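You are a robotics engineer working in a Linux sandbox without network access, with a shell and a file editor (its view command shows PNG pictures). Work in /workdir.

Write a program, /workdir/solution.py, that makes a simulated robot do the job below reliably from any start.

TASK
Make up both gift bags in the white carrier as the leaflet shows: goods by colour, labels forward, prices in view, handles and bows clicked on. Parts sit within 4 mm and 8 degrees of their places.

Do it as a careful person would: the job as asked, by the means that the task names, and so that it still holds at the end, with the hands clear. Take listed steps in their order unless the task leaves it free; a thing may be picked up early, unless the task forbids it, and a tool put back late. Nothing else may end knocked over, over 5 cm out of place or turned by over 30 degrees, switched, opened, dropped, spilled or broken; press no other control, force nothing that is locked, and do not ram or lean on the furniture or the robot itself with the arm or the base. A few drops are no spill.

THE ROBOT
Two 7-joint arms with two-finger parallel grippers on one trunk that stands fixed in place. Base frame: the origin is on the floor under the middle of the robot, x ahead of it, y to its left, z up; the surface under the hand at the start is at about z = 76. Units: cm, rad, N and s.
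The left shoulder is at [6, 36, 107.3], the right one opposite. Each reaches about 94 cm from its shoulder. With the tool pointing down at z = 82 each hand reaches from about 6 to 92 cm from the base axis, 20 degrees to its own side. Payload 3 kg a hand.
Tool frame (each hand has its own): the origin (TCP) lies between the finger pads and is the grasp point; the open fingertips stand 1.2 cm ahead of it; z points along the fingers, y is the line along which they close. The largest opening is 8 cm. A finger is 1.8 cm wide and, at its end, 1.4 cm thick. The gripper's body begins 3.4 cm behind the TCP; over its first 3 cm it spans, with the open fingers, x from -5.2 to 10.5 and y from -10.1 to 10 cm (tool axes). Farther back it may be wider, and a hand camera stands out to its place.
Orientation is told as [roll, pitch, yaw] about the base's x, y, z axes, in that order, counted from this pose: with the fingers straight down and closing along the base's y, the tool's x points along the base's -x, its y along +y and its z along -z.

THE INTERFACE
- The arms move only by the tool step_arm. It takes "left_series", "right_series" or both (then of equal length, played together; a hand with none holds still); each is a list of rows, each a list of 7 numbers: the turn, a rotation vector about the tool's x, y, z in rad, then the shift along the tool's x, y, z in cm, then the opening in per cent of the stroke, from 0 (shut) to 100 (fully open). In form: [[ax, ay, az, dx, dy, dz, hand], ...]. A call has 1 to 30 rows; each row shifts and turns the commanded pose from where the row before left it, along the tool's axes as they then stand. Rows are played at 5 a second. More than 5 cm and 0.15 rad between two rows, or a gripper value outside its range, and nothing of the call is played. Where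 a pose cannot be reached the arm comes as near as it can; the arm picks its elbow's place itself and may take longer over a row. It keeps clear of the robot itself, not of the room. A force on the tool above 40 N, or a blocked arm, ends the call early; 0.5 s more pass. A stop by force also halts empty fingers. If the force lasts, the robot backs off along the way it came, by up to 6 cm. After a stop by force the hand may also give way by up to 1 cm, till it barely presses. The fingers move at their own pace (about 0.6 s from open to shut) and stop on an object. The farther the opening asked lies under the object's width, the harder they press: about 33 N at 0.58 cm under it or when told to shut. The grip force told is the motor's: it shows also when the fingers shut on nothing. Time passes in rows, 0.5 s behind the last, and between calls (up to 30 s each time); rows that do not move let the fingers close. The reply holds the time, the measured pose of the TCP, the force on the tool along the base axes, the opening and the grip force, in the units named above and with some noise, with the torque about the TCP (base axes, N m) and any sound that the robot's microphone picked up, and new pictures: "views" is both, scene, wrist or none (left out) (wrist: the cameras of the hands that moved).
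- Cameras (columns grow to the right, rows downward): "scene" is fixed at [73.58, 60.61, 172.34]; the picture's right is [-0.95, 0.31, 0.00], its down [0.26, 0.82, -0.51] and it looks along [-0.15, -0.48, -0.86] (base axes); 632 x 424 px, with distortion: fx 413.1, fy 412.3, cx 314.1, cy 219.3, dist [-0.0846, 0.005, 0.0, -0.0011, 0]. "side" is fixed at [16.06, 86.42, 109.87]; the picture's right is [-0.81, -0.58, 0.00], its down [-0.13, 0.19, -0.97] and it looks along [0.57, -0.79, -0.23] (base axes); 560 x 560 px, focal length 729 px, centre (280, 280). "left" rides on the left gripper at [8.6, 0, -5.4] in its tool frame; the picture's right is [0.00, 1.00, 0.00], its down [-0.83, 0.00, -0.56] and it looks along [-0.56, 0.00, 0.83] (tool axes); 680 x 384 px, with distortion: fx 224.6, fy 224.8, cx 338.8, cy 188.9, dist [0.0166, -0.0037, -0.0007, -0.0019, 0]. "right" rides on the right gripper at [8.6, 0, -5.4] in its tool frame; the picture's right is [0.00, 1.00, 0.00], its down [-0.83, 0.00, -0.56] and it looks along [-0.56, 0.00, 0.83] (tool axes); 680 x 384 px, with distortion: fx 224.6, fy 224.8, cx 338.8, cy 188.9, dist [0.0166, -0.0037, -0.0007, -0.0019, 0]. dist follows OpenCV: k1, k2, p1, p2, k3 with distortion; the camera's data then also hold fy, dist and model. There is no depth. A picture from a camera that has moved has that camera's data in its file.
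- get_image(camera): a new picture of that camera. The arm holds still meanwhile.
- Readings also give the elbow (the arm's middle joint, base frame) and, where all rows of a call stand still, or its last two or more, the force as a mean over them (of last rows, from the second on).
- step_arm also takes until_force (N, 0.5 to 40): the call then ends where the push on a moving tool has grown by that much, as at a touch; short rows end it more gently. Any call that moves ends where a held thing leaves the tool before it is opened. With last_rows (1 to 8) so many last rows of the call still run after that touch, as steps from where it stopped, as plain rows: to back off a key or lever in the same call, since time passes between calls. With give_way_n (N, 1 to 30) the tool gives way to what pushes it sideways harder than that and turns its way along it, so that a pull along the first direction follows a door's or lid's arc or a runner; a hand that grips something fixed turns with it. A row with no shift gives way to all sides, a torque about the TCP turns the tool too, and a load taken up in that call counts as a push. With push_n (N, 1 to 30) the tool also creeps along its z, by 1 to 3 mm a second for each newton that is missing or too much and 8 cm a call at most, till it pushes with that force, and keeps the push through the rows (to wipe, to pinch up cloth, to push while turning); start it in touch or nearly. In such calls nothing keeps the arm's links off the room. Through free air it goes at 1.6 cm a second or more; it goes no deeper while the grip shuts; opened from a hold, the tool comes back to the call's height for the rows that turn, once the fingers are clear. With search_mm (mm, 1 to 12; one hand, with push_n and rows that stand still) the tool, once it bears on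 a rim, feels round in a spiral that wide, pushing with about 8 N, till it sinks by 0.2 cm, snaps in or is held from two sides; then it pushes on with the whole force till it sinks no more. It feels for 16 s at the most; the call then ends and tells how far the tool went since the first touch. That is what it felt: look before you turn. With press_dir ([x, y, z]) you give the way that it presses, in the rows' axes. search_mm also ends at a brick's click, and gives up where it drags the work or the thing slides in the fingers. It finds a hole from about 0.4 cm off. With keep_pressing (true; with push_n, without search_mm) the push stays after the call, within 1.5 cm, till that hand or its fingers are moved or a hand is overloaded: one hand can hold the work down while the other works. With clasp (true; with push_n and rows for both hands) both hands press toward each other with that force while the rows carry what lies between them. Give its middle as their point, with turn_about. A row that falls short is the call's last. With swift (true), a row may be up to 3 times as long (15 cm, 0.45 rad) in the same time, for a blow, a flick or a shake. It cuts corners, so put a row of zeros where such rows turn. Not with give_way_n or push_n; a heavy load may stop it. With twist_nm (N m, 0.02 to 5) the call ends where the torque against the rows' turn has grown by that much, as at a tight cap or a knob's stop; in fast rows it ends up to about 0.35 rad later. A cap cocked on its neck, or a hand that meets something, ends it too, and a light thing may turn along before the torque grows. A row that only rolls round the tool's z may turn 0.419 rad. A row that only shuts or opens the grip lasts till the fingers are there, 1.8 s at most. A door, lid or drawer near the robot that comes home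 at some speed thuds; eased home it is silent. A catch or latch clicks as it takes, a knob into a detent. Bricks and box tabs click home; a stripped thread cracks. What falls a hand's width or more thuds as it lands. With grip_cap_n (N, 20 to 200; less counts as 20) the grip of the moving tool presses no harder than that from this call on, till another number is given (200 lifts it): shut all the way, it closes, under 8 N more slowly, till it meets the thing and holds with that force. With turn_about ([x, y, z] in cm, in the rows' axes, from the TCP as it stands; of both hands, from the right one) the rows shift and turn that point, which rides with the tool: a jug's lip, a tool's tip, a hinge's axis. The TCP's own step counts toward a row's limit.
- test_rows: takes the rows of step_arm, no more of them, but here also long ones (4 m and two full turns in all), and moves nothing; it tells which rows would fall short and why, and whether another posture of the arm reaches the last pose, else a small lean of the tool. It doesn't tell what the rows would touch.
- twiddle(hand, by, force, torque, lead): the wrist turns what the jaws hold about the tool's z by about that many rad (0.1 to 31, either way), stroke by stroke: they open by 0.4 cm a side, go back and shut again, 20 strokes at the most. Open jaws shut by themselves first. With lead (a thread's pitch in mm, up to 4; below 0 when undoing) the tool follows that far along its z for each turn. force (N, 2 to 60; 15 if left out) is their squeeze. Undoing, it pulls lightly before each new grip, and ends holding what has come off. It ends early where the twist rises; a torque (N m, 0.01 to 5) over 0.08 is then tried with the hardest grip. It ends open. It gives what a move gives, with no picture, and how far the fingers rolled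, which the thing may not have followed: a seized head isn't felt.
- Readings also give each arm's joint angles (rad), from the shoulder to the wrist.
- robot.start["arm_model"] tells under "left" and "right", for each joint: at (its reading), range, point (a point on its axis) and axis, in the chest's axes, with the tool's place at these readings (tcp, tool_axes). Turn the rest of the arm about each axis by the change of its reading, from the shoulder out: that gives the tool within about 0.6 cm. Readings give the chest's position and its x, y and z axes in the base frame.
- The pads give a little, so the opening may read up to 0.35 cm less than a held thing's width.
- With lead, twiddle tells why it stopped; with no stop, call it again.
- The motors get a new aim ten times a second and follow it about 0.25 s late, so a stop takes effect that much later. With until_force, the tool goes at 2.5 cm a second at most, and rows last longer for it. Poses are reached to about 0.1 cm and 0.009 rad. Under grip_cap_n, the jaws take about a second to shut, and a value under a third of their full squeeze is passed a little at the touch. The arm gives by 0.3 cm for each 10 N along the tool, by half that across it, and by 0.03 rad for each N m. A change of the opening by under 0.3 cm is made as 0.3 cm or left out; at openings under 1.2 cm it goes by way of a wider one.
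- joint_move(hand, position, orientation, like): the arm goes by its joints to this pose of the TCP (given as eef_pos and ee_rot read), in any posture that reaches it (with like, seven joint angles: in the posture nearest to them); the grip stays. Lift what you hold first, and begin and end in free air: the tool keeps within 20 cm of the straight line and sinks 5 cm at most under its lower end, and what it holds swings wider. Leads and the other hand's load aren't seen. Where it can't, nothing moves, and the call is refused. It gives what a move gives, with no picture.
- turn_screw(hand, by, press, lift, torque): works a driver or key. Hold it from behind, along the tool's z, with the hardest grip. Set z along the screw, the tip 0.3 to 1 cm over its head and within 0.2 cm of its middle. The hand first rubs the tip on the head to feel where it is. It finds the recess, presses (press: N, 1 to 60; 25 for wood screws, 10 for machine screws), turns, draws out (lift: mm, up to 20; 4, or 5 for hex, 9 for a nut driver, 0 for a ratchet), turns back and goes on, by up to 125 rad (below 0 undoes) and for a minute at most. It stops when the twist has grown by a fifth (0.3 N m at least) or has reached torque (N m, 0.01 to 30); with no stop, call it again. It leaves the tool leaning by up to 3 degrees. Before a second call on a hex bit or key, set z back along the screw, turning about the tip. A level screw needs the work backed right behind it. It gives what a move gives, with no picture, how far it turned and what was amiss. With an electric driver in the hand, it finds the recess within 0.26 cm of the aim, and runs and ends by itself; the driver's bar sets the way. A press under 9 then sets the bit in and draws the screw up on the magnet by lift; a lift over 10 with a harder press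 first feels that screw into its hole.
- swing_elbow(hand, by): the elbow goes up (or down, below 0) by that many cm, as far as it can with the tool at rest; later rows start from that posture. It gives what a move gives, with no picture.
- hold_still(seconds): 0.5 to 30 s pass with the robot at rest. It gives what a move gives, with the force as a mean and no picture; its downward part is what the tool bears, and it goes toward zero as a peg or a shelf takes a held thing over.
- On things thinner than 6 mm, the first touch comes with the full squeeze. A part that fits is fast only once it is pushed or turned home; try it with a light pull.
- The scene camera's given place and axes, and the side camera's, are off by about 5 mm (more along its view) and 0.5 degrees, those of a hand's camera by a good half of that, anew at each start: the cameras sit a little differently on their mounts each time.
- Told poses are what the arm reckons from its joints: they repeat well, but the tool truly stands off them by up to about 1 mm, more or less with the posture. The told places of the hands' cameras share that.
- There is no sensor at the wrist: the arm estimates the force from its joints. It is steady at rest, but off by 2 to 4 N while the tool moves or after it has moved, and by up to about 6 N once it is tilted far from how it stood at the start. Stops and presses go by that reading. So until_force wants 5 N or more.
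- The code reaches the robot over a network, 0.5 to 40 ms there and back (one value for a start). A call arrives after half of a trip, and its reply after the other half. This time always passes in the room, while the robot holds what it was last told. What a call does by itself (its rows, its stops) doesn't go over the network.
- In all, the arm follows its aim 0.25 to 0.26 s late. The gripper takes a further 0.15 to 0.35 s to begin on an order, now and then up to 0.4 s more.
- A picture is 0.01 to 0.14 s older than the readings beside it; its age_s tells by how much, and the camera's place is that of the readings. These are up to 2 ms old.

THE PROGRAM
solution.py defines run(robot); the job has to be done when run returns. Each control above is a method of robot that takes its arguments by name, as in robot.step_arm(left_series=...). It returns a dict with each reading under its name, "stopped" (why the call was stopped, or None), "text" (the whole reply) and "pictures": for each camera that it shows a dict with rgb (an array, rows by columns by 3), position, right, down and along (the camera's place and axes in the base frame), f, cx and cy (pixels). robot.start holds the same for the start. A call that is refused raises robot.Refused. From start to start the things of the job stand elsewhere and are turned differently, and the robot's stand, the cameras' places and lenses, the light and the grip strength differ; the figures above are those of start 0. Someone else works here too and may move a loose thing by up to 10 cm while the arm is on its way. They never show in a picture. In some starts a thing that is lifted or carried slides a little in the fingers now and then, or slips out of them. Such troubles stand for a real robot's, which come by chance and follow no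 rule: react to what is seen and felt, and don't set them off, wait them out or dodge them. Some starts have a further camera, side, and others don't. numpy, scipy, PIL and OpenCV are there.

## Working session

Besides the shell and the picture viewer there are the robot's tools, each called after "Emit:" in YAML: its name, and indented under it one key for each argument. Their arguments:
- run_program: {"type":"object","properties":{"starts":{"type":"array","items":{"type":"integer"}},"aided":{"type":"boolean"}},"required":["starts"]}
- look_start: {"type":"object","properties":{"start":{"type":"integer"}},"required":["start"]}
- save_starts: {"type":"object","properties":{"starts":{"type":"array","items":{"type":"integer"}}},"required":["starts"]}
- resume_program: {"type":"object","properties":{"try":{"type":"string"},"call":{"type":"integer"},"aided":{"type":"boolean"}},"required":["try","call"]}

Start 0 reads:
time: 0.0
left_eef_pos: [53.4, 22.24, 102.51]
left_ee_rot: [0.0, 0.0, 0.0]
left_ft_force: [0.0, 0.0, 0.0]
left_moment: [0.0, 0.0, 0.0]
left_grip_width: 7.99
left_grasp_force: 0.0
left_joint angles: [0.162, -0.106, 0.117, 2.32, 0.016, 0.929, 0.271]
left_elbow: [10.51, 34.3, 139.61]
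right_eef_pos: [66.19, -18.4, 104.92]
right_ee_rot: [0.0, 0.0, 0.0]
right_ft_force: [0.0, 0.0, 0.0]
right_moment: [0.0, 0.0, 0.0]
right_grip_width: 7.99
right_grasp_force: 0.1
right_joint angles: [0.216, 0.257, 0.075, 1.787, -0.021, 1.098, 0.298]
right_elbow: [21.5, -32.01, 135.79]
chest position: [-0.01, 0.0, 107.3]
chest axes: [[1.0, -0.0002, 0.0], [0.0002, 1.0, 0.0], [0.0, 0.0, 1.0]]
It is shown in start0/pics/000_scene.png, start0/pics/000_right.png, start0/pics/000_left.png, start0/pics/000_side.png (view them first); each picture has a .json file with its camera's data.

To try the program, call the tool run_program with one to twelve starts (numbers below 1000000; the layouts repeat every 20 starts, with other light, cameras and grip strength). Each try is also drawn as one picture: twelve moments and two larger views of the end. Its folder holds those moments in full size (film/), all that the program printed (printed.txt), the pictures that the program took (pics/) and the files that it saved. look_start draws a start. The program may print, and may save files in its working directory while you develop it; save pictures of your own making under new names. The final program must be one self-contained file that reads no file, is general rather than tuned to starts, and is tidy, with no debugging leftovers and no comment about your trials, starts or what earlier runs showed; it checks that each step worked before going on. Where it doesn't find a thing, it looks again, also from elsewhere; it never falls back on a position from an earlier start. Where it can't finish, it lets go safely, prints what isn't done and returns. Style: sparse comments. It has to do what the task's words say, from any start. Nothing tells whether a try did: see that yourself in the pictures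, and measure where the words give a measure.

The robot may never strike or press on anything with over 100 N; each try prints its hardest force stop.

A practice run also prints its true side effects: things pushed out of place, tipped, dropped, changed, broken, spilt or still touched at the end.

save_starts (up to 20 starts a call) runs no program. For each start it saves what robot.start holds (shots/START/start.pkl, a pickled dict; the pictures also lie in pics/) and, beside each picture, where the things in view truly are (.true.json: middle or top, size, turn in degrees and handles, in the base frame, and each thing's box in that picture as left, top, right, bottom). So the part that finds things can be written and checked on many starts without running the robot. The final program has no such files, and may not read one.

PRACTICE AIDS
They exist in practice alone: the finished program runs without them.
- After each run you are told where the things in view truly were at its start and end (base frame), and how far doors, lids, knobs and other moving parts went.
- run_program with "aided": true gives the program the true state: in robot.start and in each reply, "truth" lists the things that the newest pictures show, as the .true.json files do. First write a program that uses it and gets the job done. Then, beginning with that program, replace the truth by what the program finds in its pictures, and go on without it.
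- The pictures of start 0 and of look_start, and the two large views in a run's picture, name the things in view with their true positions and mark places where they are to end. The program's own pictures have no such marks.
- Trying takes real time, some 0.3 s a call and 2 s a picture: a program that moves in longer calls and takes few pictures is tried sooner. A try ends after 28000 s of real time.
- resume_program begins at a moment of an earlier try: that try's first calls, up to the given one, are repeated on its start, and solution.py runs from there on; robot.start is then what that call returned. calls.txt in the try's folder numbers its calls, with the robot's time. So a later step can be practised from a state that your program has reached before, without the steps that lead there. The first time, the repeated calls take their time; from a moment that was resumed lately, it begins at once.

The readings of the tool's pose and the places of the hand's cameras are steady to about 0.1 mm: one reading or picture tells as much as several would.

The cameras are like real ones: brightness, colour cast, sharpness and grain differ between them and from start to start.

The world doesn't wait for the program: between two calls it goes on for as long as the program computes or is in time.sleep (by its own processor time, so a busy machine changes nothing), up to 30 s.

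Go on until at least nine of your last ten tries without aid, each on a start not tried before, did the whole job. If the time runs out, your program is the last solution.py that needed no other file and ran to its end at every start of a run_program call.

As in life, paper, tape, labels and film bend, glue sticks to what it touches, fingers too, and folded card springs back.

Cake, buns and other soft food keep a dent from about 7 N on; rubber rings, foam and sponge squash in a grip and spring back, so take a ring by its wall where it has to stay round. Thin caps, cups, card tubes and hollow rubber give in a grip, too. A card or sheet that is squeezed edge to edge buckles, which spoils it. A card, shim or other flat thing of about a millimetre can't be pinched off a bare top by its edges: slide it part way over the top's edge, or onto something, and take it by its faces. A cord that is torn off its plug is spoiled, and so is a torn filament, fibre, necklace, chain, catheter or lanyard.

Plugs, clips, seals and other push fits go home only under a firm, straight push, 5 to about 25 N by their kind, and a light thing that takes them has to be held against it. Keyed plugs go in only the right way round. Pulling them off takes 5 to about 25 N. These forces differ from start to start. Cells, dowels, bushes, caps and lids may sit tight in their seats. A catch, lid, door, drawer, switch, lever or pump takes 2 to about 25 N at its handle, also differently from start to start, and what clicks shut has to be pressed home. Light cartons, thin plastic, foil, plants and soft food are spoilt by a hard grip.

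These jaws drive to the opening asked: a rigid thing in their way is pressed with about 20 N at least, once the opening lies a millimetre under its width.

```bash
cd /workdir; ls -laR . | head -50; cat start0/pics/*.json; nproc; free -g; python3 -c "import cv2, scipy, numpy; print(cv2.__version__, scipy.__version__, numpy.__version__)"; pip list 2>/dev/null
```

```text
.:
total 16
drwxr-xr-x  4 agent agent 4096 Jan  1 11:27 .
drwxr-xr-x 22 root  root  4096 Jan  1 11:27 ..
drwxr-xr-x  2 agent agent 4096 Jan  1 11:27 pics
drwxr-xr-x  3 agent agent 4096 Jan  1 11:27 start0

./pics:
total 8
drwxr-xr-x 2 agent agent 4096 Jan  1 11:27 .
drwxr-xr-x 4 agent agent 4096 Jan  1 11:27 ..

./start0:
total 12
drwxr-xr-x 3 agent agent 4096 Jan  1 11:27 .
drwxr-xr-x 4 agent agent 4096 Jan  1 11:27 ..
drwxr-xr-x 2 agent agent 4096 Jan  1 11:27 pics

./start0/pics:
total 1692
drwxr-xr-x 2 agent agent   4096 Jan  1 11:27 .
drwxr-xr-x 3 agent agent   4096 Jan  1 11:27 ..
-rw-r--r-- 1 agent agent    274 Jan  1  1970 000_left.json
-rw-r--r-- 1 agent agent 361985 Jan  1  1970 000_left.png
-rw-r--r-- 1 agent agent    269 Jan  1  1970 000_right.json
-rw-r--r-- 1 agent agent 377184 Jan  1  1970 000_right.png
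-rw-r--r-- 1 agent agent    271 Jan  1  1970 000_scene.json
-rw-r--r-- 1 agent agent 445113 Jan  1  1970 000_scene.png
-rw-r--r-- 1 agent agent    196 Jan  1  1970 000_side.json
-rw-r--r-- 1 agent agent 512731 Jan  1  1970 000_side.png
{"position": [44.83, 22.33, 107.94], "right": [-0.0012, 1.0, -0.0005], "down": [0.8264, 0.0012, 0.5632], "along": [0.5632, 0.0003, -0.8264], "f": 224.6, "cx": 338.8, "cy": 188.9, "fy": 224.8, "dist": [0.0166, -0.0037, -0.0007, -0.0019, 0], "model": "radial", "age_s": 0.035}{"position": [57.59, -18.41, 110.31], "right": [-0.001, 1.0, 0.0], "down": [0.8268, 0.0008, 0.5626], "along": [0.5626, 0.0006, -0.8268], "f": 224.6, "cx": 338.8, "cy": 188.9, "fy": 224.8, "dist": [0.0166, -0.0037, -0.0007, -0.0019, 0], "model": "radial", "age_s": 0.03}{"position": [73.58, 60.61, 172.34], "right": [-0.9521, 0.3057, 0.0], "down": [0.2636, 0.8212, -0.5061], "along": [-0.1547, -0.4819, -0.8625], "f": 413.1, "cx": 314.1, "cy": 219.3, "fy": 412.3, "dist": [-0.0846, 0.005, 0.0, -0.0011, 0], "model": "radial", "age_s": 0.036}{"position": [16.06, 86.42, 109.87], "right": [-0.8113, -0.5846, 0.0], "down": [-0.1343, 0.1864, -0.9733], "along": [0.569, -0.7896, -0.2297], "f": 729.1, "cx": 280.0, "cy": 280.0, "age_s": 0.049}2
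               total        used        free      shared  buff/cache   available
Mem:               3           0           3           0           0           3
Swap:              0           0           0
4.12.0 1.16.1 2.3.5
```

View /workdir/start0/pics/000_scene.png

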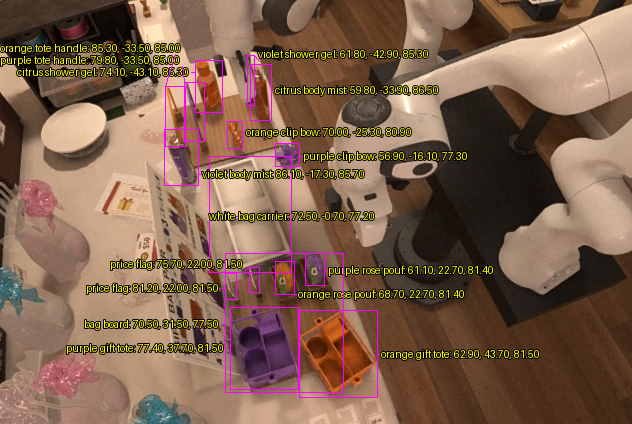

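View /workdir/start0/pics/000_right.png

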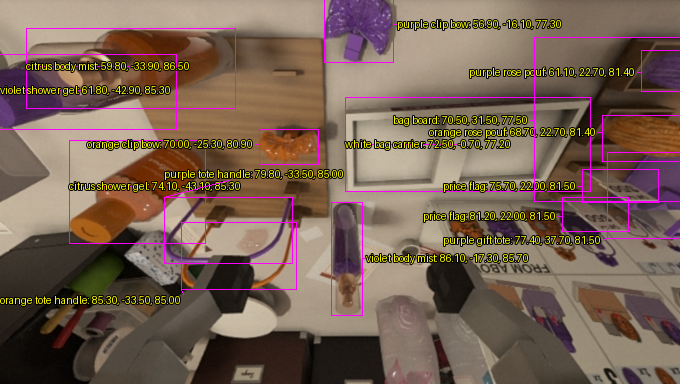

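View /workdir/start0/pics/000_left.png

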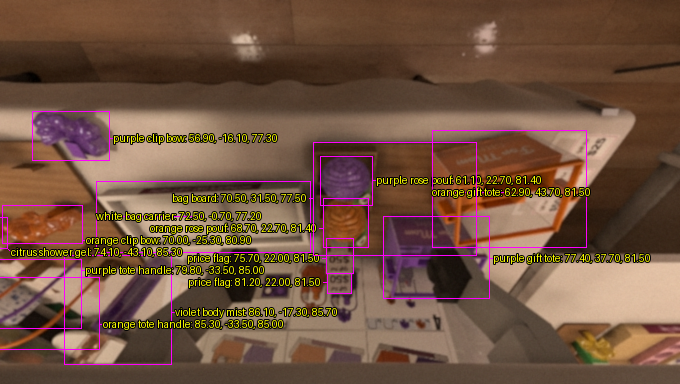

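View /workdir/start0/pics/000_side.png

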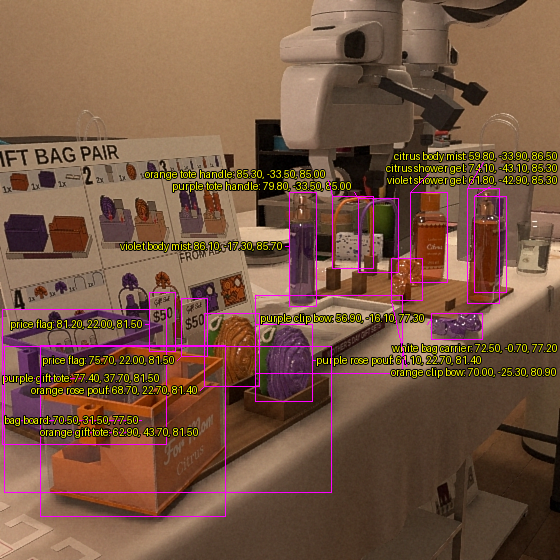

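Emit:
save_starts:
  starts: [0,1,2,3,4,5,6,7,8,9,10,11,12,13,14,15,16,17,18,19]

```text
shots/0: start.pkl, pics/000_scene.true.json, pics/000_right.true.json, pics/000_left.true.json, pics/000_side.true.json
shots/1: start.pkl, pics/000_scene.true.json, pics/000_right.true.json, pics/000_left.true.json, pics/000_side.true.json
shots/2: start.pkl, pics/000_scene.true.json, pics/000_right.true.json, pics/000_left.true.json, pics/000_side.true.json
shots/3: start.pkl, pics/000_scene.true.json, pics/000_right.true.json, pics/000_left.true.json, pics/000_side.true.json
shots/4: start.pkl, pics/000_scene.true.json, pics/000_right.true.json, pics/000_left.true.json, pics/000_side.true.json
shots/5: start.pkl, pics/000_scene.true.json, pics/000_right.true.json, pics/000_left.true.json, pics/000_side.true.json
shots/6: start.pkl, pics/000_scene.true.json, pics/000_right.true.json, pics/000_left.true.json, pics/000_side.true.json
shots/7: start.pkl, pics/000_scene.true.json, pics/000_right.true.json, pics/000_left.true.json, pics/000_side.true.json
shots/8: start.pkl, pics/000_scene.true.json, pics/000_right.true.json, pics/000_left.true.json, pics/000_side.true.json
shots/9: start.pkl, pics/000_scene.true.json, pics/000_right.true.json, pics/000_left.true.json, pics/000_side.true.json
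shots/10: start.pkl, pics/000_scene.true.json, pics/000_right.true.json, pics/000_left.true.json, pics/000_side.true.json
shots/11: start.pkl, pics/000_scene.true.json, pics/000_right.true.json, pics/000_left.true.json, pics/000_side.true.json
shots/12: start.pkl, pics/000_scene.true.json, pics/000_right.true.json, pics/000_left.true.json, pics/000_side.true.json
shots/13: start.pkl, pics/000_scene.true.json, pics/000_right.true.json, pics/000_left.true.json, pics/000_side.true.json
shots/14: start.pkl, pics/000_scene.true.json, pics/000_right.true.json, pics/000_left.true.json, pics/000_side.true.json
shots/15: start.pkl, pics/000_scene.true.json, pics/000_right.true.json, pics/000_left.true.json, pics/000_side.true.json
shots/16: start.pkl, pics/000_scene.true.json, pics/000_right.true.json, pics/000_left.true.json, pics/000_side.true.json
shots/17: start.pkl, pics/000_scene.true.json, pics/000_right.true.json, pics/000_left.true.json, pics/000_side.true.json
shots/18: start.pkl, pics/000_scene.true.json, pics/000_right.true.json, pics/000_left.true.json, pics/000_side.true.json
shots/19: start.pkl, pics/000_scene.true.json, pics/000_right.true.json, pics/000_left.true.json, pics/000_side.true.json
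```

```bash
cd /workdir; ls -R shots/0 shots/1; ls pics; cat shots/0/pics/000_scene.true.json; echo; python3 -c "
import pickle
d=pickle.load(open('shots/0/start.pkl','rb'))
for k,v in d.items():
    if k!='pictures': print(k, ':', v)
for k,v in d['pictures'].items(): print(k, {a:(b if a!='rgb' else b.shape) for a,b in v.items()})
"
```

```text
shots/0:
pics
start.pkl

shots/0/pics:
000_left.json
000_left.png
000_left.true.json
000_right.json
000_right.png
000_right.true.json
000_scene.json
000_scene.png
000_scene.true.json
000_side.json
000_side.png
000_side.true.json

shots/1:
pics
start.pkl

shots/1/pics:
000_left.json
000_left.png
000_left.true.json
000_right.json
000_right.png
000_right.true.json
000_scene.json
000_scene.png
000_scene.true.json
000_side.json
000_side.png
000_side.true.json
{"time_s": 0.0, "things": [{"name": "white bag carrier", "centre": [72.5, -0.7, 77.2], "size": [33.0, 13.2, 2.4], "yaw": -87.0, "tilt": 0, "foot_top_z": [76.0, 78.4], "box": [209, 156, 291, 272]}, {"name": "purple gift tote", "centre": [77.4, 37.7, 81.5], "size": [15.6, 10.8, 9.5], "yaw": -90.0, "tilt": 0, "foot_top_z": [76.8, 86.3], "box": [230, 307, 298, 389]}, {"name": "violet shower gel", "centre": [61.8, -42.9, 85.3], "size": [6.6, 4.5, 17.0], "yaw": -90.0, "tilt": 0, "foot_top_z": [76.8, 93.8], "box": [247, 55, 254, 105]}, {"name": "violet body mist", "centre": [86.1, -17.3, 85.7], "size": [4.5, 4.5, 19.4], "yaw": 94.0, "tilt": 0, "foot_top_z": [76.0, 95.4], "box": [164, 129, 198, 185]}, {"name": "purple rose pouf", "centre": [61.1, 22.7, 81.4], "size": [6.7, 4.1, 9.2], "yaw": -90.0, "tilt": 0, "foot_top_z": [76.8, 86.0], "box": [305, 253, 324, 285]}, {"name": "price flag", "centre": [75.7, 22.0, 81.5], "size": [4.2, 0.2, 9.5], "yaw": -90.0, "tilt": 3, "foot_top_z": [76.8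, 86.3], "box": [249, 267, 259, 292]}, {"name": "orange gift tote", "centre": [62.9, 43.7, 81.5], "size": [15.6, 10.8, 9.5], "yaw": -76.0, "tilt": 0, "foot_top_z": [76.8, 86.3], "box": [299, 310, 377, 397]}, {"name": "citrus shower gel", "centre": [74.1, -43.1, 85.3], "size": [6.6, 4.5, 17.0], "yaw": -137.0, "tilt": 0, "foot_top_z": [76.8, 93.8], "box": [195, 60, 222, 112]}, {"name": "citrus body mist", "centre": [59.8, -33.9, 86.5], "size": [4.5, 4.5, 19.4], "yaw": -38.0, "tilt": 0, "foot_top_z": [76.8, 96.2], "box": [250, 64, 271, 120]}, {"name": "orange rose pouf", "centre": [68.7, 22.7, 81.4], "size": [6.7, 4.1, 9.2], "yaw": -90.0, "tilt": 0, "foot_top_z": [76.8, 86.0], "box": [275, 261, 294, 294]}, {"name": "price flag", "centre": [81.2, 22.0, 81.5], "size": [4.2, 0.2, 9.5], "yaw": -90.0, "tilt": 3, "foot_top_z": [76.8, 86.3], "box": [225, 273, 236, 299]}, {"name": "purple tote handle", "centre": [79.8, -33.5, 85.0], "size": [15.0, 0.6, 16.4], "yaw": -90.0, "tilt": 0, "foot_top_z": [76.8, 93.2], "box": [184, 82, 204, 141]}, {"name": "purple clip bow", "centre": [56.9, -16.1, 77.3], "size": [7.9, 3.5, 7.0], "yaw": -105.0, "tilt": 80, "foot_top_z": [74.9, 79.6], "box": [275, 143, 299, 166]}, {"name": "orange tote handle", "centre": [85.3, -33.5, 85.0], "size": [15.0, 0.6, 16.4], "yaw": -90.0, "tilt": 0, "foot_top_z": [76.8, 93.2], "box": [165, 86, 185, 146]}, {"name": "orange clip bow", "centre": [70.0, -25.3, 80.9], "size": [7.9, 3.5, 7.0], "yaw": -90.0, "tilt": 0, "foot_top_z": [77.4, 84.4], "box": [227, 121, 242, 148]}, {"name": "bag board", "centre": [70.5, 31.5, 77.5], "size": [26.6, 25.0, 3.0], "yaw": -90.0, "tilt": 0, "foot_top_z": [76.0, 79.0], "box": [225, 253, 343, 392]}]}
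stopped : None
text : time: 0.0
left_eef_pos: [53.4, 22.24, 102.51]
left_ee_rot: [0.0, 0.0, 0.0]
left_ft_force: [0.0, 0.0, 0.0]
left_moment: [0.0, 0.0, 0.0]
left_grip_width: 7.99
left_grasp_force: 0.0
left_joint angles: [0.162, -0.106, 0.117, 2.32, 0.016, 0.929, 0.271]
left_elbow: [10.51, 34.3, 139.61]
right_eef_pos: [66.19, -18.4, 104.92]
right_ee_rot: [0.0, 0.0, 0.0]
right_ft_force: [0.0, 0.0, 0.0]
right_moment: [0.0, 0.0, 0.0]
right_grip_width: 7.99
right_grasp_force: 0.1
right_joint angles: [0.216, 0.257, 0.075, 1.787, -0.021, 1.098, 0.298]
right_elbow: [21.5, -32.01, 135.79]
chest position: [-0.01, 0.0, 107.3]
chest axes: [[1.0, -0.0002, 0.0], [0.0002, 1.0, 0.0], [0.0, 0.0, 1.0]]
time : 0.0
left_eef_pos : [53.4, 22.24, 102.51]
left_ee_rot : [0.0, 0.0, 0.0]
left_ft_force : [0.0, 0.0, 0.0]
left_moment : [0.0, 0.0, 0.0]
left_grip_width : 7.99
left_grasp_force : 0.0
left_joint angles : [0.162, -0.106, 0.117, 2.32, 0.016, 0.929, 0.271]
left_elbow : [10.51, 34.3, 139.61]
right_eef_pos : [66.19, -18.4, 104.92]
right_ee_rot : [0.0, 0.0, 0.0]
right_ft_force : [0.0, 0.0, 0.0]
right_moment : [0.0, 0.0, 0.0]
right_grip_width : 7.99
right_grasp_force : 0.1
right_joint angles : [0.216, 0.257, 0.075, 1.787, -0.021, 1.098, 0.298]
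right_elbow : [21.5, -32.01, 135.79]
chest position : [-0.01, 0.0, 107.3]
chest axes : [[1.0, -0.0002, 0.0], [0.0002, 1.0, 0.0], [0.0, 0.0, 1.0]]
arm_model : {'left': {'at': [0.16301, -0.10734, 0.11764, 2.31954, 0.01571, 0.92817, 0.27053], 'range': [[-2.86234, 2.86234], [-1.72788, 1.72788], [-2.86234, 2.86234], [0.10472, 3.03687], [-2.86234, 2.86234], [-0.57596, 3.12414], [-3.64774, 2.07694]], 'point': [[6.0, 36.0, 0.0], [6.0, 36.0, 0.0], [2.66, 36.55, 31.42], [10.54, 34.27, 32.3], [44.9, 24.61, 15.9], [44.9, 24.61, 15.9], [53.39, 22.26, 5.21]], 'axis': [[0.0, 0.0, -1.0], [0.1622, 0.9868, 0.0], [0.1057, -0.0174, -0.9942], [0.2763, 0.961, 0.0126], [-0.7717, 0.214, 0.5989], [0.2672, 0.9636, -0.0001], [-0.0005, 0.0002, 1.0]], 'slides': [False, False, False, False, False, False, False], 'tcp': [53.39, 22.25, -4.79], 'tool_axes': [[-1.0, 0.0, -0.0005], [0.0, 1.0, -0.0002], [0.0005, -0.0002, -1.0]]}, 'right': {'at': [0.21642, 0.25656, 0.07505, 1.78809, -0.02129, 1.09799, 0.2988], 'range': [[-2.86234, 2.86234], [-1.72788, 1.72788], [-2.86234, 2.86234], [0.10472, 3.03687], [-2.86234, 2.86234], [-0.57596, 3.12414], [-3.64774, 2.07694]], 'point': [[6.0, -36.0, 0.0], [6.0, -36.0, 0.0], [13.83, -34.28, 30.57], [21.47, -31.97, 28.48], [57.78, -20.97, 18.33], [57.78, -20.97, 18.33], [66.19, -18.38, 7.62]], 'axis': [[0.0, 0.0, 1.0], [-0.2147, 0.9767, 0.0], [0.2478, 0.0545, 0.9673], [-0.2849, 0.9584, 0.019], [0.8508, 0.2619, -0.4556], [-0.2942, 0.9557, 0.0001], [-0.0003, 0.0, -1.0]], 'slides': [False, False, False, False, False, False, False], 'tcp': [66.19, -18.38, -2.38], 'tool_axes': [[-1.0, 0.0001, 0.0003], [0.0001, 1.0, 0.0], [-0.0003, 0.0, -1.0]]}}
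scene {'position': array([ 73.58,  60.61, 172.34]), 'right': array([-0.9521,  0.3057,  0.    ]), 'down': array([ 0.2636,  0.8212, -0.5061]), 'along': array([-0.1547, -0.4819, -0.8625]), 'f': 413.1, 'cx': 314.1, 'cy': 219.3, 'fy': 412.3, 'dist': array([-0.0846,  0.005 ,  0.    , -0.0011,  0.    ]), 'model': 'radial', 'age_s': 0.036, 'rgb': (424, 632, 3)}
right {'position': array([ 57.59, -18.41, 110.31]), 'right': array([-0.001,  1.   ,  0.   ]), 'down': array([8.268e-01, 8.000e-04, 5.626e-01]), 'along': array([ 5.626e-01,  6.000e-04, -8.268e-01]), 'f': 224.6, 'cx': 338.8, 'cy': 188.9, 'fy': 224.8, 'dist': array([ 0.0166, -0.0037, -0.0007, -0.0019,  0.    ]), 'model': 'radial', 'age_s': 0.03, 'rgb': (384, 680, 3)}
left {'position': array([ 44.83,  22.33, 107.94]), 'right': array([-1.2e-03,  1.0e+00, -5.0e-04]), 'down': array([0.8264, 0.0012, 0.5632]), 'along': array([ 5.632e-01,  3.000e-04, -8.264e-01]), 'f': 224.6, 'cx': 338.8, 'cy': 188.9, 'fy': 224.8, 'dist': array([ 0.0166, -0.0037, -0.0007, -0.0019,  0.    ]), 'model': 'radial', 'age_s': 0.035, 'rgb': (384, 680, 3)}
side {'position': array([ 16.06,  86.42, 109.87]), 'right': array([-0.8113, -0.5846,  0.    ]), 'down': array([-0.1343,  0.1864, -0.9733]), 'along': array([ 0.569 , -0.7896, -0.2297]), 'f': 729.1, 'cx': 280.0, 'cy': 280.0, 'age_s': 0.049, 'rgb': (560, 560, 3)}
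```

```bash
cd /workdir; mkdir -p tmp; python3 -c "
import json,glob
from collections import defaultdict
for s in range(20):
    things={}
    for c in ['scene','left','right','side']:
        try: d=json.load(open(f'shots/{s}/pics/000_{c}.true.json'))
        except: continue
        for t in d['things']:
            things[(t['name'],tuple(t['centre']))]=t
    print('== start',s)
    for k in sorted(things):
        t=things[k]
        print('  %-20s'%t['name'],*t['centre'],'|',*t['size'],'|',t['yaw'],t['tilt'])
    if s==5: break
"
python3 -c "
import cv2
im=cv2.imread('shots/0/pics/000_side.png'); cv2.imwrite('tmp/a.png',cv2.resize(im,None,fx=2.2,fy=2.2,interpolation=cv2.INTER_CUBIC))
im=cv2.imread('shots/0/pics/000_scene.png'); cv2.imwrite('tmp/b.png',cv2.resize(im[30:420,100:420],None,fx=3,fy=3,interpolation=cv2.INTER_CUBIC))
"
```

```text
== start 0
  bag board            70.5 31.5 77.5 | 26.6 25.0 3.0 | -90.0 0
  citrus body mist     59.8 -33.9 86.5 | 4.5 4.5 19.4 | -38.0 0
  citrus shower gel    74.1 -43.1 85.3 | 6.6 4.5 17.0 | -137.0 0
  orange clip bow      70.0 -25.3 80.9 | 7.9 3.5 7.0 | -90.0 0
  orange gift tote     62.9 43.7 81.5 | 15.6 10.8 9.5 | -76.0 0
  orange rose pouf     68.7 22.7 81.4 | 6.7 4.1 9.2 | -90.0 0
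  orange tote handle   85.3 -33.5 85.0 | 15.0 0.6 16.4 | -90.0 0
  price flag           75.7 22.0 81.5 | 4.2 0.2 9.5 | -90.0 3
  price flag           81.2 22.0 81.5 | 4.2 0.2 9.5 | -90.0 3
  purple clip bow      56.9 -16.1 77.3 | 7.9 3.5 7.0 | -105.0 80
  purple gift tote     77.4 37.7 81.5 | 15.6 10.8 9.5 | -90.0 0
  purple rose pouf     61.1 22.7 81.4 | 6.7 4.1 9.2 | -90.0 0
  purple tote handle   79.8 -33.5 85.0 | 15.0 0.6 16.4 | -90.0 0
  violet body mist     86.1 -17.3 85.7 | 4.5 4.5 19.4 | 94.0 0
  violet shower gel    61.8 -42.9 85.3 | 6.6 4.5 17.0 | -90.0 0
  white bag carrier    72.5 -0.7 77.2 | 33.0 13.2 2.4 | -87.0 0
== start 1
  25 dollar hang tag   58.8 58.7 76.0 | 4.0 0.1 9.4 | 177.0 90
  citrus body mist     59.3 -33.7 86.5 | 4.5 4.5 19.4 | 50.0 0
  citrus shower gel    70.0 -42.9 85.3 | 6.6 4.5 17.0 | -90.0 0
  orange clip bow      67.3 -24.2 78.8 | 7.9 3.5 7.0 | -97.0 101
  orange gift tote     63.6 37.7 81.5 | 15.6 10.8 9.5 | -90.0 0
  orange rose pouf     68.7 22.7 81.4 | 6.7 4.1 9.2 | -90.0 0
  orange tote handle   85.3 -33.5 85.0 | 15.0 0.6 16.4 | -90.0 0
  price flag           75.7 22.0 81.5 | 4.2 0.2 9.5 | -90.0 3
  price flag           81.2 22.0 81.5 | 4.2 0.2 9.5 | -90.0 3
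  purple clip bow      57.3 -21.5 77.9 | 7.9 3.5 7.0 | 78.0 67
  purple gift tote     77.4 37.7 81.5 | 15.6 10.8 9.5 | -90.0 0
  purple rose pouf     61.1 22.7 81.4 | 6.7 4.1 9.2 | -90.0 0
  purple tote handle   79.8 -33.5 85.0 | 15.0 0.6 16.4 | -90.0 0
  violet body mist     83.8 -21.6 86.5 | 4.5 4.5 19.4 | -97.0 0
  violet shower gel    61.8 -42.9 85.3 | 6.6 4.5 17.0 | -90.0 0
  white bag carrier    74.0 -1.0 77.2 | 33.0 13.2 2.4 | -90.0 0
== start 2
  bottle board         77.8 -28.5 78.4 | 26.0 29.5 4.8 | -90.0 0
  citrus body mist     80.5 -22.1 86.5 | 4.5 4.5 19.4 | -8.0 0
  citrus shower gel    75.0 -37.9 85.3 | 6.6 4.5 17.0 | -90.0 0
  orange clip bow      72.5 -17.7 78.8 | 7.9 3.5 7.0 | -128.0 100
  orange gift tote     66.9 43.8 81.5 | 15.6 10.8 9.5 | -87.0 0
  orange rose pouf     72.9 29.2 81.4 | 6.7 4.1 9.2 | -87.0 0
  orange tote handle   90.3 -28.5 85.0 | 15.0 0.6 16.4 | -90.0 0
  price flag           79.9 28.9 81.5 | 4.2 0.2 9.5 | -87.0 3
  price flag           85.4 29.2 81.5 | 4.2 0.2 9.5 | -87.0 3
  purple clip bow      63.4 -16.6 78.1 | 7.9 3.5 7.0 | 36.0 80
  purple gift tote     80.7 44.6 81.5 | 15.6 10.8 9.5 | -87.0 0
  purple rose pouf     65.3 20.6 80.6 | 6.7 4.1 9.2 | -160.0 0
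  purple tote handle   84.8 -28.5 85.0 | 15.0 0.6 16.4 | -90.0 0
  violet body mist     75.0 -29.4 86.5 | 4.5 4.5 19.4 | -90.0 0
  violet shower gel    68.2 -35.2 85.3 | 6.6 4.5 17.0 | -2.0 0
  white bag carrier    79.0 4.0 77.2 | 33.0 13.2 2.4 | -90.0 0
== start 3
  citrus body mist     67.7 -29.9 86.5 | 4.5 4.5 19.4 | -87.0 0
  citrus shower gel    76.2 -38.0 85.3 | 6.6 4.5 17.0 | -87.0 0
  orange clip bow      74.0 -20.8 80.3 | 7.9 3.5 7.0 | 86.0 0
  orange gift tote     68.6 42.7 81.5 | 15.6 10.8 9.5 | -90.0 0
  orange rose pouf     73.7 27.7 81.4 | 6.7 4.1 9.2 | -90.0 0
  orange tote handle   91.1 -27.9 85.0 | 15.0 0.6 16.4 | -87.0 0
  price flag           80.7 27.0 81.5 | 4.2 0.2 9.5 | -90.0 3
  price flag           86.2 27.0 81.5 | 4.2 0.2 9.5 | -90.0 3
  purple clip bow      63.7 -21.6 78.3 | 7.9 3.5 7.0 | -107.0 104
  purple gift tote     82.4 42.7 81.5 | 15.6 10.8 9.5 | -90.0 0
  purple rose pouf     63.6 21.0 80.6 | 6.7 4.1 9.2 | 152.0 0
  purple tote handle   85.6 -28.2 85.0 | 15.0 0.6 16.4 | -87.0 0
  violet body mist     80.1 -28.8 86.5 | 4.5 4.5 19.4 | 5.0 0
  violet shower gel    69.1 -36.7 85.3 | 6.6 4.5 17.0 | 2.0 0
  water glass          65.0 -58.3 81.3 | 7.2 7.2 10.5 | -90.0 0
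  white bag carrier    78.1 4.1 77.2 | 33.0 13.2 2.4 | -93.0 0
== start 4
  bottle board         74.7 -32.8 78.4 | 26.0 29.5 4.8 | -90.0 0
  citrus body mist     60.8 -33.3 86.5 | 4.5 4.5 19.4 | -52.0 0
  citrus shower gel    72.0 -42.2 85.3 | 6.6 4.5 17.0 | -90.0 0
  orange clip bow      74.4 -24.9 78.8 | 7.9 3.5 7.0 | 99.0 102
  orange gift tote     63.6 37.7 81.5 | 15.6 10.8 9.5 | -90.0 0
  orange rose pouf     68.7 22.7 81.4 | 6.7 4.1 9.2 | -90.0 0
  orange tote handle   87.2 -32.7 85.0 | 15.0 0.6 16.4 | -90.0 0
  price flag           75.7 22.0 81.5 | 4.2 0.2 9.5 | -90.0 3
  price flag           81.2 22.0 81.5 | 4.2 0.2 9.5 | -90.0 3
  purple clip bow      60.7 -25.4 78.6 | 7.9 3.5 7.0 | -74.0 104
  purple gift tote     77.4 37.7 81.5 | 15.6 10.8 9.5 | -90.0 0
  purple rose pouf     61.1 22.7 81.4 | 6.7 4.1 9.2 | -90.0 0
  purple tote handle   81.7 -32.7 85.0 | 15.0 0.6 16.4 | -90.0 0
  violet body mist     69.4 -32.6 86.5 | 4.5 4.5 19.4 | -162.0 0
  violet shower gel    63.8 -42.2 85.3 | 6.6 4.5 17.0 | -90.0 0
  white bag carrier    71.5 -1.1 77.2 | 33.0 13.2 2.4 | -88.0 0
== start 5
  bag board            64.5 29.9 77.5 | 26.6 25.0 3.0 | -89.0 0
  citrus body mist     55.7 -38.6 86.5 | 4.5 4.5 19.4 | -87.0 0
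  citrus shower gel    66.0 -47.8 85.3 | 6.6 4.5 17.0 | -91.0 0
  orange clip bow      67.5 -24.1 79.2 | 7.9 3.5 7.0 | 173.0 59
  orange gift tote     57.5 35.9 81.5 | 15.6 10.8 9.5 | -89.0 0
  orange rose pouf     62.9 21.1 81.4 | 6.7 4.1 9.2 | -89.0 0
  orange tote handle   81.5 -38.6 85.0 | 15.0 0.6 16.4 | -91.0 0
  price flag           69.9 20.5 81.5 | 4.2 0.2 9.5 | -89.0 3
  price flag           75.4 20.6 81.5 | 4.2 0.2 9.5 | -89.0 3
  purple clip bow      53.8 -26.6 78.0 | 7.9 3.5 7.0 | -117.0 95
  purple gift tote     71.3 36.2 81.5 | 15.6 10.8 9.5 | -89.0 0
  purple rose pouf     55.3 20.9 81.4 | 6.7 4.1 9.2 | -89.0 0
  purple tote handle   76.0 -38.5 85.0 | 15.0 0.6 16.4 | -91.0 0
  violet body mist     67.6 -36.7 86.5 | 4.5 4.5 19.4 | 89.0 0
  violet shower gel    57.8 -47.6 85.3 | 6.6 4.5 17.0 | -91.0 0
  white bag carrier    69.0 -6.0 77.2 | 33.0 13.2 2.4 | -90.0 0
```

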